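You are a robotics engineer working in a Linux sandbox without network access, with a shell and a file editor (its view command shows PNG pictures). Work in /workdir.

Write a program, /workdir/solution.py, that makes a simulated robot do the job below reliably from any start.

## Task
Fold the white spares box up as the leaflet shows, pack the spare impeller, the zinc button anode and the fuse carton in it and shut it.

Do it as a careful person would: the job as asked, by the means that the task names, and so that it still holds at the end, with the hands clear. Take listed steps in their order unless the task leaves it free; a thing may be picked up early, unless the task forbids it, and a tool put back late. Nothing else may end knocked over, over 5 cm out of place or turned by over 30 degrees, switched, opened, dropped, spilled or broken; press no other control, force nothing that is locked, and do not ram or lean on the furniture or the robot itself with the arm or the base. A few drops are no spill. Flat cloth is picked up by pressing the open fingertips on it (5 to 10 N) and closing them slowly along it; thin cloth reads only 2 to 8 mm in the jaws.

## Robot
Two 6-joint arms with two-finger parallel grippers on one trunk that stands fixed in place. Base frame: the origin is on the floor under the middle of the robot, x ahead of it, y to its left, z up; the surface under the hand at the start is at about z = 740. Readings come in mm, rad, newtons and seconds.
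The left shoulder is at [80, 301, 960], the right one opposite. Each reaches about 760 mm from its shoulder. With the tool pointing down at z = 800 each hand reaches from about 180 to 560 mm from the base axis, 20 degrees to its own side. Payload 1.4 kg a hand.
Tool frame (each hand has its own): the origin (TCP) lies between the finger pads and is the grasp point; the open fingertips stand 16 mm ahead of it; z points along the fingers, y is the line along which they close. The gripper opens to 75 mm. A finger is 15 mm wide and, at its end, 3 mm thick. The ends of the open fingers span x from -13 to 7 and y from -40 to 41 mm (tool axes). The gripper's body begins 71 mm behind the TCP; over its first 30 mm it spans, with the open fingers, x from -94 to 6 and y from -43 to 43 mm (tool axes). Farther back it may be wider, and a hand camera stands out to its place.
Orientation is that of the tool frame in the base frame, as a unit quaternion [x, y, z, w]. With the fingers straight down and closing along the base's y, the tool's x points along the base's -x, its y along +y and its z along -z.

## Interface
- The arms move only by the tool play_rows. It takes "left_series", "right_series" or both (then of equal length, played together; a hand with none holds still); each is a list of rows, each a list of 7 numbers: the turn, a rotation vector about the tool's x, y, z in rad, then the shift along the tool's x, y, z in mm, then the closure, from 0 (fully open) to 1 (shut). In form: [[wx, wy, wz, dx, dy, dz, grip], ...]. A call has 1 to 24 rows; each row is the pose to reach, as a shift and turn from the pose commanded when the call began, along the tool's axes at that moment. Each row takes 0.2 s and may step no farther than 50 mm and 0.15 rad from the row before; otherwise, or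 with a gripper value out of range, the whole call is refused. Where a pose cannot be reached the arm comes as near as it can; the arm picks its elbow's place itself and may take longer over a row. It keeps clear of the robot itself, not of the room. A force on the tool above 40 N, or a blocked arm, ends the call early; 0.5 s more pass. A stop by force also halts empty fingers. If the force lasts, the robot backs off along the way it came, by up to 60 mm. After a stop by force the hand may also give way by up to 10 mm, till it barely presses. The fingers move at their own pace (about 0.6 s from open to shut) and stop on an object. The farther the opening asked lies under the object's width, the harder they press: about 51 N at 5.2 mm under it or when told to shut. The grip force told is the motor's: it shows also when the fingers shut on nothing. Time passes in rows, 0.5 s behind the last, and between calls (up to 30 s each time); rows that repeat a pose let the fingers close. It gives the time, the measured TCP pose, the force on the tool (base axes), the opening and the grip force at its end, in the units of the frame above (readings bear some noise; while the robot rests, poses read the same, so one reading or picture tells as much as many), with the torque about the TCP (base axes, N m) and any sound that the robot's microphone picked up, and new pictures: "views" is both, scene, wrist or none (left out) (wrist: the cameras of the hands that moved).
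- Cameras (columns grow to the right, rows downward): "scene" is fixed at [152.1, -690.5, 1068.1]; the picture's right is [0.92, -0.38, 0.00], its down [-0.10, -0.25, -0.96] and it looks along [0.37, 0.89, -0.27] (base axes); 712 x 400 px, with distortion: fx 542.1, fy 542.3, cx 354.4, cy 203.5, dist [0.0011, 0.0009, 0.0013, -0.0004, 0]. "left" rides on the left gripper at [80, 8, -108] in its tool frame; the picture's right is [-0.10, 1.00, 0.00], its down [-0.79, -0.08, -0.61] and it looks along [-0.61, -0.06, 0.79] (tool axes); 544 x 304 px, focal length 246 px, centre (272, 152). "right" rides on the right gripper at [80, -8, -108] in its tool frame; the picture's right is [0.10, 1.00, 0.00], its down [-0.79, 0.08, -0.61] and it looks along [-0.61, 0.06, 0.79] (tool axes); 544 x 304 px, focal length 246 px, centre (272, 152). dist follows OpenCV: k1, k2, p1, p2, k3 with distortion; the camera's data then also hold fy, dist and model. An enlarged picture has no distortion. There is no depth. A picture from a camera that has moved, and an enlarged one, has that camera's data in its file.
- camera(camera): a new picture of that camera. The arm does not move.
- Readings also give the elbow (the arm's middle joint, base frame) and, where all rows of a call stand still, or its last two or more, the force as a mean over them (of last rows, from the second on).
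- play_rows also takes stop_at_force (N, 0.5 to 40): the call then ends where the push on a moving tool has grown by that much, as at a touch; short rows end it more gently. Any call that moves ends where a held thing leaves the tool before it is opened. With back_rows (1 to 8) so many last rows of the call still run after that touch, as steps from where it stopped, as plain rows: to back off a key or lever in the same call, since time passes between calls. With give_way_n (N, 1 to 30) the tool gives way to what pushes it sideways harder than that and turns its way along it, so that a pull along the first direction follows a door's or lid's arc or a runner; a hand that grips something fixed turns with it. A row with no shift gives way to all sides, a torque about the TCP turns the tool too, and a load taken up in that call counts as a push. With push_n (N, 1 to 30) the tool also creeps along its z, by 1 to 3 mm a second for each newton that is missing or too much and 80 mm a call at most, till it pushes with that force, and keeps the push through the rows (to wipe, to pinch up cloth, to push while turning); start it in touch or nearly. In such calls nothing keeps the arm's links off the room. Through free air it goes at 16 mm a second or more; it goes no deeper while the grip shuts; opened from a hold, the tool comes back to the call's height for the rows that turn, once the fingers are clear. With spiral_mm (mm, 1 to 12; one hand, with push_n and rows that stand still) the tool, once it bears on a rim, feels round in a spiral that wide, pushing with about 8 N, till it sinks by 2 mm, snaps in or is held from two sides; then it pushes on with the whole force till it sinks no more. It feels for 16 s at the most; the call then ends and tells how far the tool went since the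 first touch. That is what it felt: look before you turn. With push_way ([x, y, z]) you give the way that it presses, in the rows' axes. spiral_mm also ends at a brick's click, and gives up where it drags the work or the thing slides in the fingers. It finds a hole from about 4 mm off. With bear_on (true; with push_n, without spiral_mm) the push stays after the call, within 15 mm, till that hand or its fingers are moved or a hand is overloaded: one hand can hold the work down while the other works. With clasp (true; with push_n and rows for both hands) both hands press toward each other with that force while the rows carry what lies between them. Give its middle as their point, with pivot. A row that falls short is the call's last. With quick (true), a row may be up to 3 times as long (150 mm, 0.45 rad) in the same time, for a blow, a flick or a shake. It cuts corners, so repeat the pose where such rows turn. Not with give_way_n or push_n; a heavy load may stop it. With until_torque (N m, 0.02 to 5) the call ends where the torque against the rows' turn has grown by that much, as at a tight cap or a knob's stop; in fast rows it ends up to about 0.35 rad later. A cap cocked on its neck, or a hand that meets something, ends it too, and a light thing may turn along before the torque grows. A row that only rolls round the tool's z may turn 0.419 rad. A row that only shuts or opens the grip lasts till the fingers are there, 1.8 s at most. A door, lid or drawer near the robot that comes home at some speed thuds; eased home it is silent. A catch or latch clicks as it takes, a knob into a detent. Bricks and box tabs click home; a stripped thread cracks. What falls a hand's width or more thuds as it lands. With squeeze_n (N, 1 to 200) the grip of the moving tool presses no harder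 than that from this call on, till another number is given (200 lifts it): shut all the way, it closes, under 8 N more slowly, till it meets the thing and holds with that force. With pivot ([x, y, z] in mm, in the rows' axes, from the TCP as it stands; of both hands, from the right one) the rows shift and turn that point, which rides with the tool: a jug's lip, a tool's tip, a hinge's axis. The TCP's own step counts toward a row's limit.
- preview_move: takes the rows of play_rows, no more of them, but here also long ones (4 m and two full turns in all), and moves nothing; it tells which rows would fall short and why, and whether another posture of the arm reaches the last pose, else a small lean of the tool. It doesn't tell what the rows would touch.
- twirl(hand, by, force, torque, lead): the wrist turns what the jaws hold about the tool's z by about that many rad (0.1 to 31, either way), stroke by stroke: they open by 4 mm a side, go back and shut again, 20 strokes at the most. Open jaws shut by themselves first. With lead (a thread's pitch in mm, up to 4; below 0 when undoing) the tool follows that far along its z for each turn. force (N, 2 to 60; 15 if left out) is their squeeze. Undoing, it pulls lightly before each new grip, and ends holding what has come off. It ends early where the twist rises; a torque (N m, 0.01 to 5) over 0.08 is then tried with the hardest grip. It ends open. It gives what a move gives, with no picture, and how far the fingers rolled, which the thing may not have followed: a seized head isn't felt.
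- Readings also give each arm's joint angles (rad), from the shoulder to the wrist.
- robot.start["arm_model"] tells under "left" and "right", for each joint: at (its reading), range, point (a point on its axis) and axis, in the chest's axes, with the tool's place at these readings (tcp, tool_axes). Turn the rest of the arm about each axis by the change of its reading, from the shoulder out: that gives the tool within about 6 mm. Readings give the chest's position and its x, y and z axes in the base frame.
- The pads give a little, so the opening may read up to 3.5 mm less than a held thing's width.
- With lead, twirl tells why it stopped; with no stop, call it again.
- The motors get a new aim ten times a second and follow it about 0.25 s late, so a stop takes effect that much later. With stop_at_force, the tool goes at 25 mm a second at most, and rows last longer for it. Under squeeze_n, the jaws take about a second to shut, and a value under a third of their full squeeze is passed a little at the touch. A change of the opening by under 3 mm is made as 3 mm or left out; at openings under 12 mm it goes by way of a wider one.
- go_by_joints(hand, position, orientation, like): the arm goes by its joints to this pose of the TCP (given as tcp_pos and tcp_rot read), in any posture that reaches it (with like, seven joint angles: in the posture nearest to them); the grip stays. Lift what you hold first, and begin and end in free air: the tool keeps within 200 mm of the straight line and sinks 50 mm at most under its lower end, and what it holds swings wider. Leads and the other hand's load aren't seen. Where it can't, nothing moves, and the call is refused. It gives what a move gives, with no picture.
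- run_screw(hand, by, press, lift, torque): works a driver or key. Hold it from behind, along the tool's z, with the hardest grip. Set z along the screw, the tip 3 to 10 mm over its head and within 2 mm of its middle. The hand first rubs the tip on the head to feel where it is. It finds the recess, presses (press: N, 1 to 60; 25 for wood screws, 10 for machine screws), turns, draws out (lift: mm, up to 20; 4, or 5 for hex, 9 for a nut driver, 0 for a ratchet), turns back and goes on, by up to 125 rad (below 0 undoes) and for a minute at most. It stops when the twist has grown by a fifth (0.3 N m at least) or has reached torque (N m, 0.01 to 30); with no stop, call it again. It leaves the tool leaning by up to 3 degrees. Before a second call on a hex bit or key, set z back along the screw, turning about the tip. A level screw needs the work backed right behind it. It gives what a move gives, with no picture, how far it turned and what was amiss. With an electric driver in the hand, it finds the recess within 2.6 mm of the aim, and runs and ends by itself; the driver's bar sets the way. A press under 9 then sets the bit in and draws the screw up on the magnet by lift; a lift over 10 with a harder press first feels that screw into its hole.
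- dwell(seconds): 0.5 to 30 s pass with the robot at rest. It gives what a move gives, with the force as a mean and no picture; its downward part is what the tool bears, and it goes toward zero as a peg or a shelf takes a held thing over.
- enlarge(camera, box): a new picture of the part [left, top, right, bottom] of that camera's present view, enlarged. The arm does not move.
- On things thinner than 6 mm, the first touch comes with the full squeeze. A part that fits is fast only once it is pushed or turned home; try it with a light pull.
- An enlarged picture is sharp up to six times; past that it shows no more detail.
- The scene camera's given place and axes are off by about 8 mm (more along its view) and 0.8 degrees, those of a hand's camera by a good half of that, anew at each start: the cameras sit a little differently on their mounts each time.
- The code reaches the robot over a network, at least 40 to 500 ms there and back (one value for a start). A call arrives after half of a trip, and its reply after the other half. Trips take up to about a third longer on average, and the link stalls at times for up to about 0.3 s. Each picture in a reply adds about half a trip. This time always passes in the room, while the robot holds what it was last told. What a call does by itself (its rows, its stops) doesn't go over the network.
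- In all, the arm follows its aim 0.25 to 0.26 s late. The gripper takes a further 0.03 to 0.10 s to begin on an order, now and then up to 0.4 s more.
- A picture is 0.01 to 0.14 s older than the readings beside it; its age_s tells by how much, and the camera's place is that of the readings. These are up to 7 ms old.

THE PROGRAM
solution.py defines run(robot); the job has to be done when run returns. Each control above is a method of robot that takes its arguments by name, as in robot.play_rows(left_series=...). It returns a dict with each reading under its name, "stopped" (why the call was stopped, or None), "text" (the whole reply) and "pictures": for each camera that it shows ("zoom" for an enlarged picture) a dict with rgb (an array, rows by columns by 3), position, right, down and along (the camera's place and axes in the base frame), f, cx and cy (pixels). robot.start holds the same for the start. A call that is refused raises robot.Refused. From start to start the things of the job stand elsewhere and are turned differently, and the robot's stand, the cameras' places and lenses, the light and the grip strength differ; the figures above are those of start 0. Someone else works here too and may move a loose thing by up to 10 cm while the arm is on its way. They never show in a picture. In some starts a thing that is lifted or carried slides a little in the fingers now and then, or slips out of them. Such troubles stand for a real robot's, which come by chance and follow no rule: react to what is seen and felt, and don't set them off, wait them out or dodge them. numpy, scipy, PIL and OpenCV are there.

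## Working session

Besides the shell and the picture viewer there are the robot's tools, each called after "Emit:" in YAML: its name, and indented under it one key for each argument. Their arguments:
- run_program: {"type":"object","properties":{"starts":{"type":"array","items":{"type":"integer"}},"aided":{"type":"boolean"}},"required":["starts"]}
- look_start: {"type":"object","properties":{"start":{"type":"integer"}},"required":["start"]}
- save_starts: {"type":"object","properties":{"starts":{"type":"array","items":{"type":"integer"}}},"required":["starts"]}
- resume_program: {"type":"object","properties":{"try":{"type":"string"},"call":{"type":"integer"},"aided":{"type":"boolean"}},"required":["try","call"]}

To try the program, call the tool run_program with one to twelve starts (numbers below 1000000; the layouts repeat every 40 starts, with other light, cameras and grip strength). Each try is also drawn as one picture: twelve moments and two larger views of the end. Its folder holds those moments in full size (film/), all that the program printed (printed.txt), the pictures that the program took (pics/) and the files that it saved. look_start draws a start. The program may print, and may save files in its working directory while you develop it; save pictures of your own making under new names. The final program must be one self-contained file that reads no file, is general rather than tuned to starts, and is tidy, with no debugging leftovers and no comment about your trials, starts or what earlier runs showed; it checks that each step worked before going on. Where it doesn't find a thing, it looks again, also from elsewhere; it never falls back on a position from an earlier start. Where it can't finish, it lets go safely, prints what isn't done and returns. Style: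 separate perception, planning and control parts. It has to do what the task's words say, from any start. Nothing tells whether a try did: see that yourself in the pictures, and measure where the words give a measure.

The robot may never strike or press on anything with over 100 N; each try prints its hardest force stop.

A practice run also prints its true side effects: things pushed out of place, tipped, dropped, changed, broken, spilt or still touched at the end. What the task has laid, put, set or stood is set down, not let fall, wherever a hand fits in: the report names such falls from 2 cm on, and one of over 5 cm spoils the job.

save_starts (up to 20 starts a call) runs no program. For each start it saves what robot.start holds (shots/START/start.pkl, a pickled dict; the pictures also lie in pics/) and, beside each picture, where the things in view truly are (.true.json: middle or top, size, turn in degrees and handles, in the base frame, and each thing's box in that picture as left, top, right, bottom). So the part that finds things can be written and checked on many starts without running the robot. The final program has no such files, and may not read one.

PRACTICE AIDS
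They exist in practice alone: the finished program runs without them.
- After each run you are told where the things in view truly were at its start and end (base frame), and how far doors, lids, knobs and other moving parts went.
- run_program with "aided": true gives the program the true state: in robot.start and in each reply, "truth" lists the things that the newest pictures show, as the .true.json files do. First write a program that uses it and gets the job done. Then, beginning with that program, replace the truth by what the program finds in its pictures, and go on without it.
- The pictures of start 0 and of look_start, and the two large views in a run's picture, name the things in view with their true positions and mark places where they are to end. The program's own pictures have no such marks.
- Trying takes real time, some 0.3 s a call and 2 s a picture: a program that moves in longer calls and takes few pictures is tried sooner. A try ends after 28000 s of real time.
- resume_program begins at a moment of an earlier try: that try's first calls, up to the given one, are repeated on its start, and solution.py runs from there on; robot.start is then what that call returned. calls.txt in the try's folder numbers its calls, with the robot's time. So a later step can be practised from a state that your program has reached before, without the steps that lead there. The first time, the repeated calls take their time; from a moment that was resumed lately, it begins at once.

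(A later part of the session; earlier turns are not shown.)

```bash
cd /workdir && cat src/e_plan.py src/f_control.py
```

```text
# =============================================================================
# Planning
# =============================================================================

BEAM = (np.array([-100.0, -440.0, 795.0]), np.array([165.0, 440.0, 860.0]))

PARK = {hand: np.array([SIDE[hand] * 0.9, 0.0, 1.6, 1.4, 0.0, 0.0]) for hand in HANDS}


def box_surface(low, high, step):
    ticks = [np.linspace(a, b, max(2, int(np.ceil((b - a) / step)) + 1)) for a, b in zip(low, high)]
    points = np.stack(np.meshgrid(*ticks, indexing="ij"), -1).reshape(-1, 3)
    return points[((points == low) | (points == high)).any(1)]


def make_finger():
    points = []
    for z in (16, 12, 8, 3, -3, -10, -17, -24, -32, -40, -48, -58):
        far = np.interp(-z, [-16, 0, 21, 32, 41, 47], [-6, -19, -40, -56, -75, -95])
        thick = np.interp(-z, [-16, 10, 50], [3, 6, 22.5])
        points += [(x, y, z) for x in np.linspace(far, 6.5, int((6.5 - far) / 9) + 2) for y in (0, thick)]
    return np.array(points)


FINGER = make_finger()
PALM_PARTS = [box_surface((-95, -44, -100), (7, 44, -60), 14), box_surface((-76, -32, -190), (-12, 32, -100), 22),
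              box_surface((66, -21, -129), (94, 21, -101), 14), box_surface((-12, -8, -135), (66, 8, -115), 16)]
PALM = np.vstack(PALM_PARTS)


def hand_points(width):
    """Points on the fingers and on the rest of the hand, in the tool's axes."""
    finger = FINGER + (0, width / 2, 0)
    return np.vstack([finger, finger * (1, -1, 1)]), PALM


def box_distance(points, low, high):
    d = np.maximum(low - points, points - high)
    return np.linalg.norm(np.maximum(d, 0), axis=-1) + np.minimum(d.max(-1), 0)


def hull_planes(outline):
    hull = cv2.convexHull(np.array(outline, np.float32))[:, 0].astype(float)
    along = np.roll(hull, -1, 0) - hull
    normal = np.column_stack([along[:, 1], -along[:, 0]]) / np.linalg.norm(along, axis=1)[:, None]
    return normal, (hull * normal).sum(1)


PANEL_PLANES = {name: hull_planes(panel[3]) for name, panel in PANELS.items()}


def panel_distance(name, place, points):
    p = (points - place[:3, 3]) @ place[:3, :3]
    normal, offset = PANEL_PLANES[name]
    beside, over = (p[:, :2] @ normal.T - offset).max(1), np.abs(p[:, 2] - CARD / 2) - CARD / 2
    return np.hypot(np.maximum(beside, 0), np.maximum(over, 0)) + np.minimum(np.maximum(beside, over), 0)


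def arm_balls(hand, T):
    """Centres and radii of balls that fill the arm behind the hand."""
    _, elbow, wrist, knuckle = arm_chain(hand, solve_arm(hand, T)[0])[0]
    centres = np.vstack([np.linspace(elbow, wrist, 7), np.linspace(wrist, knuckle, 3)])
    return centres, np.r_[[42.0] * 7, 48, 55, 55]


def robot_hulls(hands, camera):
    """Point sets whose hulls cover what a camera can see of the robot."""
    ball = box_surface((-1, -1, -1), (1, 1, 1), 1)
    ball /= np.linalg.norm(ball, axis=1)[:, None]
    hulls = [box_surface(*BEAM, 40)]
    for hand, (T, width) in hands.items():
        finger = FINGER + (0, width / 2, 0)
        parts = [part * (1, side, 1) for side in (1, -1) for part in (finger[finger[:, 2] >= -10], finger[finger[:, 2] <= -10])]
        hulls += [carry(T, part) for part in parts + PALM_PARTS[:1 if hand == camera else 4]]
        if hand != camera:
            joints = [arm_base(hand) - 100 * Z, *arm_chain(hand, solve_arm(hand, T)[0])[0]]
            hulls += [np.vstack([a + 55 * ball, b + 55 * ball]) for a, b in zip(joints, joints[1:])]
    return hulls


def hands_apart(poses, widths):
    """The least distance between the two arms."""
    clouds = []
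    for hand in HANDS:
        points = carry(poses[hand], np.vstack(hand_points(widths[hand]))[::3])
        centres, radii = arm_balls(hand, poses[hand])
        clouds.append((np.vstack([points, centres]), np.r_[np.zeros(len(points)), radii]))
    (a, ra), (b, rb) = clouds
    return float((cdist(a, b) - ra[:, None] - rb).min())


LEAFLET_SIZE, LEAFLET_LEAN = (420.0, 297.0), 30.0
MARGIN = {"beam": 24.0, "table": 10.0, "leaflet": 18.0, "things": 12.0, "arm": 22.0, "joints": 1.0}


def leaflet_distance(stand, points):
    """Distance from the wedge that the leaflet and its prop fill."""
    x, y, z = carry(inverse(stand), points).T
    width, length = LEAFLET_SIZE
    return np.max([z * sind(LEAFLET_LEAN) - x * cosd(LEAFLET_LEAN), np.abs(y) - width / 2 - 10,
                   z - length * cosd(LEAFLET_LEAN)], 0)


def placed(rot, tool_point, at):
    return pose(rot, at - rot @ np.asarray(tool_point, float))


def backed(T, by):
    return shifted(T, -by * T[:3, 2])


def ends(sign):
    return "+" if sign > 0 else "-"


class Layout:
    """Where the box and the things around it are, and the poses that follow from that."""

    def __init__(self, place):
        self.angles, self.leaflet, self.things = {}, None, []
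        self.set_place(place)

    def set_place(self, place):
        """u points away from the robot across the box, v from the lid to the front wall."""
        self.place, self.far = place, int(np.sign(place[0, 0]))
        self.u, self.v = self.far * place[:3, 0], -place[:3, 1]
        self.front_hand, self.lid_hand = HANDS if self.v[1] > 0 else HANDS[::-1]

    def spot(self, u, v, z):
        return self.place[:3, 3] + u * self.u + v * self.v + z * Z

    def tilt(self, camera, lean_u=0.0, lean_v=0.0):
        """A tool pointing down with its camera to that side, its top then leant along u and v."""
        return turn(np.cross(Z, self.v), lean_v) @ turn(np.cross(Z, self.u), lean_u) @ axes(-Z, camera)

    def panel(self, name, **changes):
        return panel_poses(self.place, {**self.angles, **changes})[name]

    def clearances(self, hand, T, width, panels, other=None):
        """How far an arm keeps from each obstacle, beyond the margin that it needs."""
        points = carry(T, np.vstack(hand_points(width)))
        centres, radii = arm_balls(hand, T)
        points, radii = np.vstack([points, centres]), np.r_[np.zeros(len(points)), radii]
        found = {"beam": box_distance(points, *BEAM), "table": points[:, 2] - TABLE}
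        if self.leaflet is not None:
            found["leaflet"] = leaflet_distance(self.leaflet, points)
        if self.things:
            found["things"] = np.min([np.maximum(np.linalg.norm(points[:, :2] - centre[:2], axis=1) - radius,
                                                 points[:, 2] - TABLE - height) for centre, radius, height in self.things], 0)
        found.update({name: panel_distance(name, P, points) for name, P in panels.items()})
        out = {name: float((d - radii).min()) - MARGIN.get(name, 10.0) for name, d in found.items()}
        if other is not None:
            out["arm"] = hands_apart({hand: T, opposite(hand): other[0]}, {hand: width, opposite(hand): other[1]}) - MARGIN["arm"]
        return out

    def route(self, model, start, goal, width, other):
        """Joint angles to pass through from start to goal, as clear of everything as the two ends allow."""
        panels = panel_poses(self.place, self.angles)
        tools = [model.tool(q) for q in (start, goal)]
        at_ends = [self.clearances(model.hand, T, width, panels, other) for T in tools]
        known = {}

        def leg(a, b):
            key = a.tobytes() + b.tobytes()
            if key not in known:
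                worst = 0.0
                for q in np.linspace(a, b, 3 + int(np.abs(b - a).max() / 0.07))[1:]:
                    T = model.tool(q)
                    away = [0.15 * gap(T, end)[0] for end in tools]
                    for name, c in self.clearances(model.hand, T, width, panels, other).items():
                        worst = min(worst, c - min(0.0, *(e[name] + d - 2 for e, d in zip(at_ends, away))))
                known[key] = worst
            return known[key]

        def stops(T):
            poses = [backed(T, 50), shifted(T, 60 * Z), shifted(backed(T, 40), 60 * Z), shifted(T, 120 * Z)]
            return [[]] + [[q] for q, room in map(model.joints_for, poses) if room > 0]

        def cost(way):
            return sum(np.abs(b - a).max() + 0.2 for a, b in zip(way, way[1:]))

        chance = np.random.default_rng(0)
        middles = [np.clip((start + goal) / 2 + chance.normal([0, -0.25, -0.1, 0, 0, 0], 0.3), JOINT_LOW + 0.05, JOINT_HIGH - 0.05)
                   for _ in range(12)]
        ways = [[start, *a, *m, *b, goal] for a in stops(tools[0]) for b in stops(tools[1])
                for m in [[]] + [[q] for q in middles + [PARK[model.hand]]]]
        best, best_score = None, -np.inf
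        for way in sorted(ways, key=cost):
            score = 0.0
            for a, b in zip(way, way[1:]):
                score = min(score, leg(a, b)) if score > best_score else score
            if score > best_score:
                best, best_score = way, score
            if best_score >= 0:
                break
        return best[1:], best_score

    def blank_views(self, model, seed):
        """Joint angles, varied in every joint, from which the hand's camera looks at the flat blank."""
        chance, other = np.random.default_rng(seed), opposite(model.hand)
        parked = forward(other, PARK[other]), OPENING
        for _ in range(6000):
            at = carry(self.place, chance.uniform((-90, -170, 70), (70, 270, 160)))
            azimuth = np.degrees(np.arctan2(*(at - arm_base(model.hand))[1::-1]))
            pitch, lean, roll = chance.uniform((-50, -35, -100), (20, 35, 100))
            T = pose(turn(Z, azimuth) @ turn(Y, pitch) @ turn(X, lean) @ turn(Z, roll) @ DOWN, at)
            camera = T @ model.mount
            if camera[2, 2] > -0.6 or camera[2, 3] < TABLE + 150:
                continue
            x, y, _ = carry(inverse(self.place), camera[:3, 3] + camera[:3, 2] * (TABLE - camera[2, 3]) / camera[2, 2])
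            q, room = model.joints_for(T)
            if abs(x) < 90 and -110 < y < 240 and room > 0.12:
                if min(self.clearances(model.hand, T, OPENING, {}, parked).values()) > 35:
                    yield q

    def viewpoint(self, model, target, distance, other, turned=0.0):
        """Joint angles from which the hand's camera looks steeply down on the target, or None."""
        home = np.degrees(np.arctan2(*(arm_base(model.hand) - target)[1::-1]))
        panels = panel_poses(self.place, self.angles)
        options = itertools.product((-25, -10, 5, 20), (0, 30, -30, 60, -60), (0, 15, -15))
        for pitch, azimuth, lean in sorted(options, key=lambda o: o[0] + 0.4 * abs(o[1]) + abs(o[2])):
            rot = turn(Z, home + turned + azimuth) @ turn(Y, pitch) @ turn(X, lean) @ axes(-Z, X)
            T = placed(rot, carry(model.mount, distance * Z), target)
            q, room = model.joints_for(T)
            if room > 0.05 and min(self.clearances(model.hand, T, OPENING, panels, other).values()) > 8:
                return q
        return None
# =============================================================================
# Control
# =============================================================================

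SHUT, OPEN = 1.0, 0.0
NO_PUSH = np.zeros(3)
DRAG = np.radians([0.2, 0.45, 0.35, 0.3, 0.3, 0.3])  # how far friction leaves each joint behind


def closure(width):
    return float(np.clip(1 - width / OPENING, 0, 1))


class Aim:
    """What a hand is to do: its true pose, the force its tip exerts, and its closure."""

    def __init__(self, T, push=NO_PUSH, grip=None):
        self.T, self.push, self.grip = T, np.asarray(push, float), grip


class Arms:
    """Moves the hands to true poses, and keeps track of what the motors were told."""

    def __init__(self, robot):
        self.robot, self.reply = robot, robot.start
        self.model = {h: ArmModel(h, robot.start) for h in HANDS}
        self.told = {h: self.joints(h) for h in HANDS}
        self.wanted = {h: self.joints(h) for h in HANDS}
        self.push = {h: NO_PUSH for h in HANDS}
        self.grip = {h: closure(self.width(h)) for h in HANDS}
        self.trim = {h: np.zeros(6) for h in HANDS}
        self.lead = {h: np.zeros(6) for h in HANDS}
        self.scene_fix = np.eye(4)
        self.clicks = 0

    def joints(self, hand):
        return joints_read(hand, self.reply)

    def width(self, hand):
        return self.reply[hand + "_grip_width"]

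    def at(self, hand):
        """The true pose of the tool."""
        return self.model[hand].tool(self.joints(hand))

    def goal(self, hand):
        """The true pose that the tool is to have."""
        return self.model[hand].tool(self.wanted[hand])

    def felt(self, hand):
        """The force that the fingertip exerts, from how far the soft joints have given way."""
        give = self.told[hand] - self.trim[hand] - self.joints(hand)
        spring = tip_jacobian(hand, self.joints(hand)).T / STIFFNESS[:, None]
        return np.linalg.lstsq(spring / DRAG[:, None], give / DRAG, rcond=None)[0]

    def orders(self, hand, rows):
        """Rows of [joints, push, closure, motor angles, lead], allowing for the joints' give and friction."""
        lead, before = self.lead[hand], self.wanted[hand]
        out = [(before, self.push[hand], self.grip[hand], self.told[hand], lead)]
        for q, push, grip in rows:
            lead, before = np.clip(lead + 4 * (q - before), -DRAG, DRAG), q
            give = tip_jacobian(hand, q).T @ push / STIFFNESS if push.any() else 0.0
            out.append((q, push, grip, np.clip(q + self.trim[hand] + lead + give, JOINT_LOW + 0.004, JOINT_HIGH - 0.004), lead))
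        return out

    def in_steps(self, series):
        """The orders for the hands, with rows put in wherever a step would be too long."""
        length = max(map(len, series.values()))
        orders = {h: self.orders(h, rows + rows[-1:] * (length - len(rows))) for h, rows in series.items()}
        out = {h: [] for h in orders}
        for i in range(length):
            for count in range(1, 200):
                parts = {h: [[a + (b - a) * k / count for a, b in zip(*rows[i:i + 2])] for k in range(count + 1)]
                         for h, rows in orders.items()}
                poses = [[forward(h, row[3]) for row in part] for h, part in parts.items()]
                if all(d < 40 and a < 7 for way in poses for d, a in map(gap, way, way[1:])):
                    break
            for hand, part in parts.items():
                out[hand] += [(*row[:2], orders[hand][i + 1][2], *row[3:]) for row in part[1:]]
        return out

    def send(self, orders, options):
        arguments = {}
        for hand, rows in orders.items():
            back = inverse(forward(hand, self.told[hand]))
            steps = [(back @ forward(hand, row[3]), row[2]) for row in rows]
            arguments[hand + "_series"] = [[*map(float, spin_of(D[:3, :3])), *map(float, D[:3, 3]), float(grip)] for D, grip in steps]
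        self.reply = self.robot.play_rows(**arguments, **options)
        self.clicks += sum(line.count("click") for line in self.reply["text"].split("\n") if line.startswith("heard"))
        for hand, rows in orders.items():
            self.wanted[hand], self.push[hand], self.grip[hand], self.told[hand], self.lead[hand] = rows[-1]

    def take_up(self, hand):
        """Go on from where the hand has truly got to."""
        self.told[hand] = self.wanted[hand] = self.joints(hand)
        self.push[hand], self.lead[hand] = NO_PUSH, np.zeros(6)

    def play(self, series, **options):
        """Play {hand: [(joints, push, closure)]}."""
        orders = self.in_steps(series)
        length = len(next(iter(orders.values())))
        size = -(-length // -(-length // 24))
        self.send({h: rows[:size] for h, rows in orders.items()}, options)
        stopped, done = self.reply["stopped"], size
        left = {h: [row[:3] for row in rows] for h, rows in orders.items()}
        if stopped:
            row = re.search(r"row (\d+)", stopped)
            done = int(row.group(1)) if row else size
            for hand in HANDS:
                left.setdefault(hand, [(self.wanted[hand], self.push[hand], self.grip[hand])] * length)
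                self.take_up(hand)
            if "left the tool" not in stopped:
                raise Hitch(stopped)
            if done >= length:
                left, done = {h: rows[-1:] for h, rows in left.items()}, 0
        for hand in orders:
            if re.search(rf"{hand} hand out of reach[^(]*\b{size}\b", self.reply["text"]) and not stopped:
                self.told[hand] = self.joints(hand) + self.told[hand] - self.wanted[hand]
                self.wanted[hand] = self.joints(hand)
        if done < length:
            self.play({h: rows[done:] for h, rows in left.items()}, **options)

    def line(self, hand, aims, step):
        """Rows along straight lines through the aims (plain poses mean no push)."""
        here, push, grip, rows = self.goal(hand), self.push[hand], self.grip[hand], []
        for aim in aims:
            aim = aim if isinstance(aim, Aim) else Aim(aim)
            grip = grip if aim.grip is None else aim.grip
            distance, angle = gap(here, aim.T)
            change = np.linalg.norm(aim.push - push)
            count = int(max(1, np.ceil(distance / step + change / 3), np.ceil(angle / min(6.0, 2 + step / 2) + change / 3)))
            for s in np.arange(1, count + 1) / count:
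                rows.append((self.model[hand].joints_for(blend(here, aim.T, s))[0], push + s * (aim.push - push), grip))
            here, push = aim.T, aim.push
        return rows

    def move(self, ways, step=30.0, **options):
        self.play({h: self.line(h, w, step) for h, w in ways.items()}, **options)

    def swing(self, hand, route, grip):
        """Go through a list of joint angles, straight in the joints."""
        self.play({hand: [(q, NO_PUSH, grip) for q in route]})

    def wait(self, seconds):
        self.reply = self.robot.dwell(seconds=seconds)

    def settle(self, *hands, within=1.0, tries=3):
        """Trim the orders until the tools in free air truly are where they should be."""
        for _ in range(tries):
            off = [h for h in hands if gap(self.at(h), self.goal(h))[0] > within]
            if not off:
                return
            for hand in off:
                self.trim[hand] = np.clip(self.trim[hand] + 0.9 * (self.wanted[hand] - self.joints(hand)), -0.03, 0.03)
            self.play({h: [(self.wanted[h], self.push[h], self.grip[h])] * 2 for h in off})

    def picture(self, camera):
        """A new picture, with the camera's true pose and with the robot itself masked."""
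        self.reply = self.robot.camera(camera=camera)
        picture = Picture(self.reply["pictures"][camera])
        if camera == "scene":
            picture.pose = self.scene_fix @ picture.pose
        else:
            picture.joints = self.joints(camera)
            picture.pose = self.at(camera) @ self.model[camera].camera_mount()
        picture.hide(robot_hulls({h: (self.at(h), self.width(h)) for h in HANDS}, camera))
        return picture
```

```bash
cd /workdir && cat src/g_job.py dev/common.py dev/e15.py
```

```text
# =============================================================================
# The job
# =============================================================================

KEEP = 0.6  # the part of its deepest fold that a crease keeps once it has been held
HOLD_TIME = 14.0


def pinch_pose(panel, point, prefer, face, depth=6.0):
    """The tool pose that has this point of a panel between the pads, pointing as nearly as it can along prefer."""
    normal = panel[:3, 2]
    z = unit(prefer - normal * (prefer @ normal))
    return placed(axes(z, face * np.cross(normal, z)), (0, 0, depth), carry(panel, [*point, CARD / 2]))


class Job(Layout):
    def __init__(self, arms, place, angles=None):
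        super().__init__(place)
        self.arms, self.angles = arms, dict(angles or {})
        self.touching = ()

    def travel(self, hand, q, grip=None):
        """Take a hand through free air to these joint angles."""
        arms, other = self.arms, opposite(hand)
        grip = arms.grip[hand] if grip is None else grip
        width = OPENING * (1 - min(grip, arms.grip[hand]))
        way, score = self.route(arms.model[hand], arms.wanted[hand], q, width, (arms.at(other), arms.width(other)))
        if score < 0:
            print("tight route", hand, round(score, 1))
        arms.swing(hand, way, grip)

    def reach(self, hand, T, grip, by=25.0):
        """Come to a pose in free air, along the fingers for the last part."""
        self.travel(hand, self.arms.model[hand].joints_for(backed(T, by))[0], grip)
        self.arms.move({hand: [T]}, 15)

    def park(self, hand):
        self.travel(hand, PARK[hand])

    def hold_floor(self, hand, v=40.0, lean=35.0, force=18.0):
        own = 1 if hand == self.front_hand else -1
        T = placed(self.tilt(own * self.v, 0, lean * own), (6, 0, 16), self.spot(0, own * v, CARD))
        self.reach(hand, shifted(T, 8 * Z), SHUT)
        self.touching = ("floor", "front", "back")
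        self.arms.move({hand: [T, Aim(T, -force * Z)]}, 5)

    def let_go_floor(self, hand):
        T = self.arms.goal(hand)
        self.arms.move({hand: [T, shifted(T, 10 * Z)]}, 8)

    def raise_side(self, sign, top=154.0):
        arms, hand = self.arms, self.front_hand
        side, ear = "side" + ends(sign), "front ear" + ends(sign)
        self.touching = (side, ear)
        out, v, width = sign * self.place[:3, 0], self.v, 40.0
        inward = -20 if sign == self.far else 20
        camera = -self.u
        first = self.tilt(camera, inward, 8)
        pad = (6 * np.sign(-first[2, 0]), width / 2 * np.sign(first[:, 1] @ v), 16)

        def at_edge(r, angle, lean):
            hinge = carry(self.place, (sign * 124, -EAR_HINGE, 0))
            return placed(self.tilt(camera, inward, lean), pad, hinge + r * (cosd(angle) * v + sind(angle) * Z))

        start = at_edge(EAR + 9, 0, 8)
        self.reach(hand, shifted(start, 10 * Z), closure(width))
        arms.move({hand: [shifted(start, 3 * Z), Aim(start, -2 * Z), Aim(at_edge(EAR, 0, 8), -2 * Z - v),
                          Aim(at_edge(EAR - 2, 0, 8), -2 * Z - 4 * v)]}, 5)
        arms.move({hand: [Aim(at_edge(EAR - 3, k, 8 - k / 2), -4 * (cosd(k) * v + sind(k) * Z)
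                              + min(0.05 * k, 1) * (cosd(k) * Z - sind(k) * v)) for k in range(4, 33, 4)]}, 4)
        arms.move({hand: [at_edge(EAR, 32, -8), at_edge(EAR + 14, 28, 0), at_edge(EAR + 14, 10, 25)]}, 8)
        arms.move({hand: [shifted(at_edge(r, 0, 30), 1.5 * Z) for r in (EAR + 12, EAR - 5)]
                   + [at_edge(r, k, 30) for r, k in ((52, 5), (50, 15), (47, 28), (43, 45), (40, 60))]}, 5)

        def held(angle, bend, torque=0.0):
            lean = np.interp(angle, [0, 90], [20, 12])
            prefer = unit(-Z + np.tan(np.radians(lean)) * out - 0.3 * v)
            rot = pinch_pose(self.panel(ear, **{side: angle, ear: max(bend, -13)}), (0, 0), prefer, self.far)[:3, :3]
            T = placed(rot, (0, 0, 6), carry(self.panel(ear, **{side: angle, ear: bend}), (sign * 128, -119, CARD / 2)))
            arm = carry(T, (0, 0, 6)) - carry(self.place, (sign * HALF_X, 0, CARD / 2))
            arm -= v * (arm @ v)
            return Aim(T, torque * np.cross(sign * v, arm) / (arm @ arm))

        T = held(0, 60).T
        arms.move({hand: [Aim(T, grip=closure(12)), Aim(T, grip=SHUT), T, T]}, 8, squeeze_n=20)
        self.note("pinched", hand)
        arms.move({hand: [held(k, 60, min(260, 13 * k)) for k in range(10, 81, 10)]}, 8)
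        arms.move({hand: [held(85, k, 130) for k in (45, 30, 15, 0, -5)]}, 8)
        self.note("straight", hand)
        arms.move({hand: [held(k, np.interp(k, [110, 155], [-3, -25]), np.interp(k, [130, 150], [180, 280]))
                          for k in np.linspace(95, top, 7)]}, 8)
        arms.wait(HOLD_TIME)
        self.note("over", hand)
        rest = KEEP * top
        arms.move({hand: [held(k, np.interp(k, [110, 155], [0, -25])) for k in np.linspace(top - 10, rest, 5)]}, 10)
        T = held(rest, 0).T
        arms.move({hand: [Aim(T, grip=closure(22)), T, backed(T, 45)]}, 12)
        self.angles.update({side: rest, ear: 0})

    def press_side(self, sign, top=153.0):
        """Bend a standing side far inward with a fingertip, so that it stays upright when let go."""
        arms, hand, side = self.arms, self.front_hand, "side" + ends(sign)
        self.touching = (side,)
        out = sign * self.place[:3, 0]
        rot = self.tilt(self.v, 0, 25)

        def pressing(angle, torque=0.0, radius=42.0):
            point = self.spot(0, 40, CARD / 2) + HALF_X * out + radius * (cosd(angle) * out + sind(angle) * Z)
            normal = sind(angle) * out - cosd(angle) * Z
            T = placed(rot, (6, 0, 16), point + CARD / 2 * normal + 3 * sind(angle) * out)
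            return Aim(T, -torque / radius * unit(normal + 0.2 * Z * (angle > 115)))

        begin = self.angles[side]
        self.reach(hand, shifted(pressing(begin).T, 16 * out), SHUT)
        arms.move({hand: [pressing(k, np.interp(k, [begin, 130, 136, 148], [0, 190, 220, 380]))
                          for k in np.linspace(begin, top, 9)]}, 8)
        self.note("over", hand)
        arms.wait(HOLD_TIME)
        self.note("held", hand)
        arms.move({hand: [pressing(k) for k in np.linspace(top - 8, 85, 5)] + [shifted(pressing(85).T, 10 * out)]}, 10)
        self.angles[side] = KEEP * top

    def fold_ear(self, end, sign, top=146.0):
        arms, hand = self.arms, self.front_hand if end == "front" else self.lid_hand
        side, ear = "side" + ends(sign), f"{end} ear{ends(sign)}"
        self.touching = (ear,)
        along = -1 if end == "front" else 1
        point = (sign * 140, along * (EAR_HINGE + 43))
        self.angles[side] = 89.0

        def held(angle):
            P = self.panel(ear, **{ear: max(angle, 0 if sign == self.far else 25)})
            x = P[:3, 1] * along * (1 if sign == self.far else -1)
            return placed(axes(-sign * P[:3, 0], x), (0, 0, 6), carry(self.panel(ear, **{ear: angle}), [*point, CARD / 2]))

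        begin = self.angles.get(ear, 0)
        self.reach(hand, backed(held(begin), 35), closure(34))
        T = held(max(begin, 30))
        arms.move({hand: [held(begin), Aim(T, grip=closure(12)), T, Aim(T, grip=SHUT), T, T]}, 12, squeeze_n=25)
        self.note("pinched", hand)
        arms.move({hand: [held(k) for k in np.linspace(max(begin, 30), top, 12)[1:]]}, 10)
        arms.wait(HOLD_TIME)
        self.note("over", hand)
        rest = KEEP * top
        T = held(rest)
        arms.move({hand: [held(k) for k in np.linspace(top, rest, 6)[1:]] + [Aim(T, grip=closure(20)), T, backed(T, 40)]}, 10)
        self.angles[ear] = rest

    def pad(self, out, radius, angle, lean, width=40.0, finger=1, hinge=(HALF_Y, 0.0)):
        """The pose with one fingertip on an arc about an end wall's crease: the outer (1) or inner (-1) finger."""
        rot = self.tilt(-self.u, 0, lean * out)
        tip = (0, finger * (width / 2 + (finger < 0) * 3) * np.sign(rot[:, 1] @ self.v) * out, 16)
        return placed(rot, tip, self.spot(0, out * (hinge[0] + radius * cosd(angle)), hinge[1] + radius * sind(angle)))

    def pry(self, hand, out, length, force, torque):
        """Lift a flat end of the blank by the friction of a pad on its edge."""
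        arms, d = self.arms, out * self.v
        start = self.pad(out, length + 9, 0, 8)
        self.reach(hand, shifted(start, 10 * Z), closure(40))
        arms.move({hand: [shifted(start, 3 * Z), Aim(start, -2 * Z), Aim(self.pad(out, length, 0, 8), -2 * Z - d),
                          Aim(self.pad(out, length - 2, 0, 8), -2 * Z - force * d)]}, 5)
        self.note("pressed", hand)

        def lifted(k):
            push = min(force, torque / (length * sind(k)))
            return Aim(self.pad(out, length - np.interp(k, [0, 24, 40], [3, 5, 6]), k, np.interp(k, [0, 12, 24, 40], [8, 3, 3, 12])),
                       push * (0.15 * Z - d))

        arms.move({hand: [lifted(k) for k in np.arange(3, 40, 3)]}, 5)
        self.note("lifted", hand)

    def raise_front(self):
        arms, hand = self.arms, self.front_hand
        self.touching = ("front", "top", "inner")
        self.pry(hand, 1, 111.5, 7, 270)
        arms.move({hand: [Aim(self.pad(1, r, k, lean), -2 * self.v)
                          for r, k, lean in ((100, 45, 18), (95, 55, 20), (92, 65, 20), (92, 75, 20), (92, 86, 20))]}, 6)
        self.note("up", hand)
        arms.move({hand: [self.pad(1, 95, k, 20) for k in (75, 60, 45)] + [shifted(self.pad(1, 95, 42, 20), 50 * Z)]}, 10)

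    def front_grip(self, tip=0.0):
        """The pose that has the front wall between the pads, with the tray tipped forward by so much."""
        T = placed(self.tilt(-self.u), TIP, self.spot(0, 73.2, 22))
        return about(self.spot(0, 78, 0), turn(np.cross(Z, self.v), tip)) @ T

    def hold_front(self):
        hand, T = self.front_hand, self.front_grip()
        self.touching = ("front", "top", "inner")
        self.reach(hand, T, closure(32), 55)
        self.arms.move({hand: [Aim(T, grip=SHUT), T, T, T, Aim(T, -8 * Z)]}, squeeze_n=200)

    def lid_grip(self, back, lid):
        P = self.panel("lid", back=back, lid=lid)
        return placed(axes(-P[:3, 1], -self.u), TIP, carry(P, (0, HALF_Y + WALL + LID - 18, CARD / 2)))

    def raise_lid(self):
        arms, hand = self.arms, self.lid_hand
        self.touching = ("lid", "flap", "front", "top", "inner")
        self.reach(hand, self.pad(-1, 285, 3, 45, 70), closure(70))
        arms.move({self.front_hand: [Aim(self.front_grip(k), -4 * Z) for k in (3, 6)]}, 5)
        self.note("tipped", hand)
        arms.move({hand: [self.pad(-1, 260, 2.5, 45, 70), self.pad(-1, 222, 3, 45, 70)]}, 10)
        arms.move({self.front_hand: [Aim(self.front_grip(k), -8 * Z) for k in (3, -1)]}, 5)
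        self.note("hooked", hand)
        arms.move({hand: [self.pad(-1, r, k, 45, 70) for r, k in ((220, 10), (216, 20), (210, 30), (205, 38), (178, 39))]}, 12)
        T = self.lid_grip(33, 12)
        arms.move({hand: [Aim(T, grip=closure(20)), Aim(T, grip=SHUT), T, T]}, 12)
        self.note("pinched", hand)
        arms.move({hand: [self.lid_grip(k, np.interp(k, [33, 60], [12, 0])) for k in np.linspace(40, 94, 9)]}, 12)
        self.note("up", hand)
        arms.wait(HOLD_TIME)
        self.note("held", hand)
        T = self.lid_grip(41, 20)
        arms.move({hand: [self.lid_grip(*k) for k in ((80, 8), (70, 22), (58, 38), (50, 52), (48, 52), (44, 35))]
                   + [T, Aim(T, grip=closure(30)), T, backed(T, 85)]}, 20)

    def move_tray(self, place):
        hand, before = self.front_hand, self.front_grip()
        self.set_place(place)
        T = self.front_grip()
        self.arms.move({hand: [before, T, T, Aim(T, -8 * Z)]}, 10)

    def fold_wing(self, sign, top=150.0):
        arms, hand, wing = self.arms, self.lid_hand, "wing" + ends(sign)
        self.touching = (wing, "front", "top", "inner")
        slant, least = (5, 0) if sign == self.far else (15, 22)

        def held(angle):
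            P = self.panel(wing, **{wing: max(angle, least)})
            rot = axes(-cosd(slant) * P[:3, 1] - sind(slant) * sign * P[:3, 0], -sign * P[:3, 0])
            return placed(rot, (0, 0, 6), carry(self.panel(wing, **{wing: angle}), (sign * (WING_HINGE + 36), 241, CARD / 2)))

        begin = self.angles.get(wing, 0)
        self.reach(hand, backed(held(begin), 25), closure(34), 15)
        T = held(max(begin, least))
        arms.move({hand: [held(begin), Aim(T, grip=closure(14)), T, Aim(T, grip=SHUT), T, T]}, 12, squeeze_n=200)
        self.note("pinched", hand)
        for part in np.array_split(np.linspace(max(begin, least), top, 13)[1:], 3):
            arms.move({hand: [held(k) for k in part]}, 10)
            self.note(part[-1], hand)
        arms.wait(HOLD_TIME)
        self.note("held", hand)
        rest = KEEP * top
        T = held(rest)
        arms.move({hand: [held(k) for k in np.linspace(top, rest, 6)[1:]] + [Aim(T, grip=closure(22)), T, backed(T, 45)]}, 10)
        self.angles[wing] = rest

    def fold_flap(self, top=125.0, slant=22.0):
        arms, hand = self.arms, self.lid_hand
        self.touching = ("flap", "front", "top", "inner")
        back, lid = self.angles["back"], self.angles["lid"]

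        def held(angle, rise=None):
            rise = np.interp(angle, [0, 40, 80, 100, 115, 130], [1, 0.96, 0.8, 0.64, 0.5, 0.4]) if rise is None else rise
            P = self.panel("flap", back=back * rise, lid=lid * rise, flap=angle)
            rot = axes(-cosd(slant) * P[:3, 1] + sind(slant) * self.u, -self.u)
            return placed(rot, (0, 0, 6), carry(P, (0, HALF_Y + WALL + LID + 26, CARD / 2)))

        begin = self.angles.get("flap", 0)
        T = held(begin)
        self.reach(hand, backed(T, 25), closure(34), 15)
        arms.move({hand: [T, Aim(T, grip=closure(14)), T, Aim(T, grip=SHUT), T, T]}, 12, squeeze_n=200)
        self.note("pinched", hand)
        for part in np.array_split(np.linspace(begin, top, 13)[1:], 3):
            arms.move({hand: [held(k) for k in part]}, 10)
            self.note(part[-1], hand)
        arms.wait(HOLD_TIME)
        self.note("held", hand)
        rest = 0.62 * (top - 8)
        T = held(rest, 0.9)
        arms.move({hand: [held(k) for k in np.linspace(top, rest, 6)[1:-1]] + [T, Aim(T, grip=closure(26)), T, backed(T, 45)]}, 10)
        self.angles["flap"] = rest
import pickle, os, time
np.set_printoptions(precision=1, suppress=True, linewidth=200)
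def truth(arms):
    return {t['name'].replace('white spares box','').strip():t for t in arms.reply.get('truth',[])}
def tr(arms,refresh=False):
    if refresh:
        r=arms.robot.camera(camera='scene'); arms.reply=dict(arms.reply,truth=r.get('truth',[]))
    T=truth(arms); b=T.get('',{})
    return f"box{b.get('centre')} {b.get('yaw')} t{b.get('tilt')} "+' '.join(f"{''.join(w[0] for w in k.split()) if k!='lid' else k}={t['now']:.0f}" for k,t in sorted(T.items()) if abs(t.get('now',0))>0.9)
def st(arms,h,B=None):
    T=arms.at(h); G=arms.goal(h); p=carry(T,TIP); e=p-carry(G,TIP); F=arms.felt(h)
    if B is not None: p=carry(inverse(B),p); e=e@B[:3,:3]; F=F@B[:3,:3]
    return f"{h[0]} tip{p} e{e} a{gap(T,G)[1]:.1f} F{F} w{arms.width(h):.1f}"+(f" STOP {arms.stopped[:80]}" if arms.stopped else '')+''.join(' '+l for l in arms.reply['text'].split('\n') if 'sound' in l or 'heard' in l or 'click' in l)
def zoom(arms,P,half):
    p=arms.scene0; u,z=p.project(P); k=half*p.focal[0]/z
    return arms.picture('scene',[max(0,u[0]-k*1.78),max(0,u[1]-k),min(711,u[0]+k*1.78),min(399,u[1]+k)])
def tip_pose(tip,R): return pose(R,np.asarray(tip,float)-R@TIP)
def dump(arms,name,**extra):
    d={k:v for k,v in arms.__dict__.items() if k not in('robot','reply','model','scene0')}
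    d['model']={h:m.__dict__ for h,m in arms.model.items()}; d['scene0']=arms.scene0.__dict__; d['extra']=extra
    d['calls']=arms.robot.calls; pickle.dump(d,open(name+'.pkl','wb')); print('DUMP',name,arms.robot.calls)
def restore(robot,path):
    d=pickle.load(open(path,'rb')); a=Arms.__new__(Arms); ex=d.pop('extra'); a.__dict__.update(d); a.robot=Counted(robot,d.get('calls',47)); a.reply=robot.start
    if 'aim' in d:
        a.told={h:solve_arm(h,a.aim[h])[0] for h in HANDS}; a.wanted=dict(a.told); a.push={h:NO_PUSH for h in HANDS}; a.trim={h:np.zeros(6) for h in HANDS}; a.lead=dict(a.trim); del a.aim
    a.model={}
    for h,m in d['model'].items(): a.model[h]=ArmModel.__new__(ArmModel); a.model[h].__dict__.update(m)
    a.scene0=Picture.__new__(Picture); a.scene0.__dict__.update(d['scene0'])
    return a,ex
PARK={h:np.array([SIDE[h]*0.9,0.0,1.6,1.4,0,0]) for h in HANDS}
def orient(cam_az,lean_az=0,lean=0):
    """tool x towards azimuth cam_az, then hand leaning (top) towards lean_az"""
    d=np.array([cosd(lean_az),sind(lean_az),0]); return turn(np.cross(Z,d),lean)@axes(-Z,[cosd(cam_az),sind(cam_az),0])
def goto(a,ts,grips=None,up=70):
    r={}
    for h,T in ts.items():
        G=a.goal(h); q,room=a.model[h].joints_for(shifted(T,up*Z))
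        if room<0 or a.model[h].joints_for(T)[1]<0: print('ROOM',h,room,a.model[h].joints_for(T))
        r[h]=[q]
    a.swing(r,grips)

class Counted:
    def __init__(s,robot,calls=0): s.inner=robot; s.calls=calls; s.start=robot.start; s.Refused=robot.Refused; s.truth=robot.start.get('truth',[])
    def __getattr__(s,n):
        f=getattr(s.inner,n)
        def g(**k):
            s.calls+=1; r=f(**k); s.truth=r.get('truth',s.truth)
            for l in r.get('text','').split('\n'):
                if l and not re.match(r'(clock|left_|right_|chest|left joints|right joints)',l) and n not in('camera','enlarge'): print('  TEXT',s.calls,l[:160])
            return r
        return g
LOG=[]
_send=Arms.send
def _logged(self,orders,o):
    before=dict(self.wanted); _send(self,orders,o); LOG.append(dict(reply={k:v for k,v in self.reply.items() if k not in('pictures','truth')},before=before,moved=list(orders),told=dict(self.told),wanted=dict(self.wanted),lead=dict(self.lead),trim=dict(self.trim),push=dict(self.push),call=self.robot.calls))
    if self.reply['stopped']: print('!!',self.robot.calls,self.reply['stopped'][:100])
Arms.send=_logged
def savelog(): pickle.dump(LOG,open('log.pkl','wb'))
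CENTRES={'':('floor',(0,0)),'right back ear':('back ear+',(123,102.6)),'left back ear':('back ear-',(-123,102.6)),'right lid wing':('wing+',(112.3,204.6)),'left lid wing':('wing-',(-112.3,204.6)),'back wall':('back',(0,103.2)),'right side':('side+',(123.1,0)),'left side':('side-',(-123.1,0)),'lid':('lid',(0,201.3)),'inner wall':('inner',(0,-162.5)),'wall top':('top',(0,-133.1)),'front wall':('front',(0,-103.2)),'lid flap':('flap',(0,294.7)),'right front ear':('front ear+',(123,-102.5)),'left front ear':('front ear-',(-123,-102.5))}
class Truth:
    """true box state, mapped into the calibrated world"""
    def __init__(s,a,B=None,W=None,ang=None):
        s.a=a; s.B=B; s.ang=dict(ang or {}); s.W=np.eye(4) if W is None else W
        s.get()
        if W is None: s.W=B@inverse(s.B); s.B=B
    def get(s,cams=('scene',)):
        for c in cams:
            s.a.robot.camera(camera=c)
            T={t['name'].replace('white spares box','').strip():t for t in s.a.robot.truth}
            s.fresh=set()
            for k,t in T.items():
                if 'now' in t: s.ang[CENTRES[k][0]]=t['now']; s.fresh.add(CENTRES[k][0])
            seen=[(CENTRES[k],t['centre']) for k,t in T.items() if k in CENTRES]
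            free=[n for n in('back','lid','side+','side-','front','top') if n not in s.fresh]
            if len(seen)>2:
                B0=inverse(s.W)@s.B; x0=np.r_[B0[:2,3],yaw_of(B0),[s.ang.get(n,0) for n in free]]
                def f(x):
                    P=panel_poses(on_table(*x[:3]),{**s.ang,**dict(zip(free,x[3:]))})
                    return np.r_[np.concatenate([carry(P[n],[*c,1.5])-q for (n,c),q in seen]),0.05*(x-x0)]
                x=least_squares(f,x0).x; s.B=s.W@on_table(*x[:3]); s.ang.update(zip(free,map(float,x[3:])))
            s.T=T
        return s
    def __str__(s):
        return f"[{s.B[0,3]:.0f} {s.B[1,3]:.0f} {yaw_of(s.B):.1f} t{s.T.get('',{}).get('tilt')}] "+' '.join(f"{k.replace(' ear','E')}={v:.0f}{'' if k in s.fresh else '?'}" for k,v in sorted(s.ang.items()) if abs(v)>.9)
def hold_point(T,pt): return lambda p: pose(T,np.asarray(p,float)-T@np.asarray(pt,float))
def check(a,h,T,width,B,ang,skip=(),other=None,leaf=495):
    """clearances of a pose"""
    f,p=[carry(T,k) for k in hand_points(width)]; P=panel_poses(B,ang); c,r=arm_balls(h,T); al=np.vstack([f,p])
    o={'room':100*a.model[h].joints_for(T)[1],'beam':min(box_distance(al,*BEAM).min(),(box_distance(c,*BEAM)-r).min())-18,'table':p[:,2].min()-740,'ftab':f[:,2].min()-740+10,
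       'leaf':min((leaf+.57*(al[:,2]-740)-al[:,0]).min()*.87-5,((leaf+.57*(c[:,2]-740)-c[:,0])*.87-r).min())}
    for n in PANELS:
        o[n]=min(panel_distance(n,P[n],p).min(),99 if n in skip else panel_distance(n,P[n],f).min()+3)
    if other is not None:
        g='left' if h=='right' else 'right'; o['hands']=hands_apart({h:T,g:other},{h:width,g:0})-15
    return o
def worst(os,lim=8):
    w={}
    for i,o in enumerate(os):
        for k,v in o.items():
            if v<lim and v<w.get(k,(1e9,))[0]: w[k]=(round(float(v)),i)
    return w
def leaning(az,lean): return -np.array([sind(lean)*cosd(az),sind(lean)*sind(az),cosd(lean)])
def dense_finger():
    P=[]
    for z in np.arange(16,-58,-1.5):
        far=np.interp(-z,[-16,0,21,32,41,47],[-6,-19,-40,-56,-75,-95]); th=np.interp(-z,[-16,10,50],[3,6,22.5])
        P+=[(x,y,z) for x in np.linspace(far,6.5,int((6.5-far)/8)+2) for y in(-th,th)]
    return np.array(P)
DF=dense_finger()
def touch_pose(name,P,pt,face,R,off=0):
    """shut fingers touching the face (+1 inner, -1 outer) with the tip over pt"""
    m=face*P[:3,2]; T=tip_pose(carry(P,[*pt,1.5]),R); p=carry(inverse(P)@T,DF); k=inside(PANELS[name][3],p,0.5)
    d=1.5-(face*(p[k,2]-1.5)).min(); return shifted(T,(d+off)*m),m
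MOCK=os.getcwd().startswith('/tmp/mock')
JOB=[None]; WARN={}
def _look(self,cams=('scene',)):
    if MOCK: return
    t=self.t; t.ang=dict(self.angles); t.get(cams); self.angles=dict(t.ang); self.set_place(t.B)
def _note(self,m,h=None):
    if MOCK: return
    keep=dict(self.angles); t=self.t; t.get((h,) if h else ('scene',))
    e=''
    if h:
        a=self.arms; M=np.column_stack([self.u,self.v,Z]); p=carry(a.at(h),TIP)
        e=f"{h[0]} {(p-self.place[:3,3])@M} e{(p-carry(a.goal(h),TIP))@M} F{a.felt(h)@M} w{a.width(h):.1f}"
    print(' ',m,e,f"[{t.B[0,3]:.0f} {t.B[1,3]:.0f} {yaw_of(t.B):.1f} t{t.T.get('',{}).get('tilt')}]",' '.join(f"{k.replace(' ear','E').replace('front','f').replace('back','b')}={v:.0f}" for k,v in sorted(t.ang.items()) if k in t.fresh and abs(v-keep.get(k,0))>1.5))
Job.look=_look; Job.note=_note
_play2=Arms.play
def _checked(self,series,**o):
    j=JOB[0]
    if j is not None and MOCK:
        for h,rows in series.items():
            g='left' if h=='right' else 'right'
            for i,(q,push,grip) in enumerate(rows):
                if i%2 and i<len(rows)-1: continue
                oth=self.model[g].tool(series[g][min(i,len(series[g])-1)][0]) if g in series else self.goal(g)
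                c=check(self,h,self.model[h].tool(q),75*(1-grip),j.place,j.angles,(),oth,LEAF[0])
                c['room']=min(c['room'],100*(q-JOINT_LOW).min(),100*(JOINT_HIGH-q).min())
                for k,v in c.items():
                    if k not in j.touching and v<6 and v<WARN.get(k,(1e9,))[0]: WARN[k]=(round(float(v)),h[0],self.robot.calls+1,i)
    r=_play2(self,series,**o)
    return r
import re
LEAF=[540]
Arms.play=_checked
def step(j,name,f,*a,save=False,**k):
    WARN.clear(); c0=j.arms.robot.calls; f(*a,**k); j.look(('scene',))
    print(name,a,f"calls {c0}-{j.arms.robot.calls}",dict(WARN) if MOCK else j.t)
    if save: dump(j.arms,save,B=j.place,W=j.t.W,ang=j.angles)
def resume(robot,path):
    a,ex=restore(robot,path); j=Job(a,ex['B'],ex.get('ang')); j.t=Truth(a,ex['B'],ex.get('W'),ex.get('ang')); JOB[0]=j; j.angles=j.angles if MOCK else dict(j.t.ang); j.leaflet=on_table(LEAF[0],50,0); return j

def fine(j,m,h,names):
    if MOCK: return
    t=j.t; t.get((h,)); a=j.arms; M=np.column_stack([j.u,j.v,Z]); p=carry(a.at(h),TIP)
    print(' ',m,f"{(p-j.place[:3,3])@M} F{a.felt(h)@M} w{a.width(h):.1f} g{a.reply.get(h+'_gripper_force',0):.0f} [{t.B[0,3]:.0f} {t.B[1,3]:.0f} t{t.T.get('',{}).get('tilt')}]",' '.join(f"{t.ang.get(k,0):.1f}{'' if k in t.fresh else '?'}" for k in names))
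def both(j,m,names=('back','lid','flap','wing+','wing-'),cams=('scene','left','right')):
    if MOCK: return
    t=j.t; fresh=set(); a=j.arms
    for c in cams: t.get((c,)); fresh|=t.fresh
    M=np.column_stack([j.u,j.v,Z]); f=lambda h:f"{h[0]}{((carry(a.at(h),TIP)-j.place[:3,3])@M).round()}F{a.felt(h)@M}"
    print(' ',m,f(j.lid_hand),f(j.front_hand),f"[{t.B[0,3]:.0f} {t.B[1,3]:.0f} {yaw_of(t.B):.0f} t{t.T.get('',{}).get('tilt')}]",' '.join(f"{t.ang.get(k,0):.0f}{'' if k in fresh else '?'}" for k in names))
def run(robot):
    a=Arms(Counted(robot)); a.play({h:[(PARK[h],NO_PUSH,OPEN)] for h in HANDS})
    p=a.picture('scene'); B,cam=find_blank(p); a.scene_fix=cam@inverse(p.pose); raw=p.pose; p.pose=cam
    tb=[t for t in a.robot.truth if t['name']=='white spares box'][0]
    print(B[:3,3],round(yaw_of(B),1),tb['centre'],tb['yaw'])
    j=Job(a,B); j.leaflet=on_table(max(480,carry(B,BLANK_RIM[0])[:,0].max()-30),B[1,3],0)
    D=dict(B=B,scene=p.__dict__,raw=raw,truth=a.robot.truth,S={},pics={},survey=[])
    for h in HANDS:
        S=[];pics=[];m=a.model[h]
        for q in itertools.islice(j.blank_views(m,0),10):
            j.travel(h,q); p=a.picture(h); pics.append(p); f=sight_blank(p,B,40 if len(S)<2 else 14)
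            if f: S.append((p.joints,B@f[0],f[1])); m.calibrate(S); print(np.array(gap(B@f[0],p.pose)),end='')
            else: print('--',end='')
        tips=find_fingertips(pics,m.mount); print(h,round(m.calibrate(S,tips),2),tips is not None)
        D['S'][h]=S; D['pics'][h]=[p.__dict__ for p in pics]
        o=opposite(h)
        for t in((350,450*SIDE[h],740),(580,380*SIDE[h],740),(560,60*SIDE[h],740),(300,120*SIDE[h],740)):
            q=j.viewpoint(m,np.array(t,float),340,(a.at(o),75))
            if q is None: print('no view',t); continue
            j.travel(h,q); p=a.picture(h); D['survey'].append((h,p.__dict__)); D['truth']=D['truth']+a.robot.truth
        j.park(h)
    D['x']={h:a.model[h].__dict__ for h in HANDS}
    pickle.dump(D,open('data.pkl','wb')); savelog()
```

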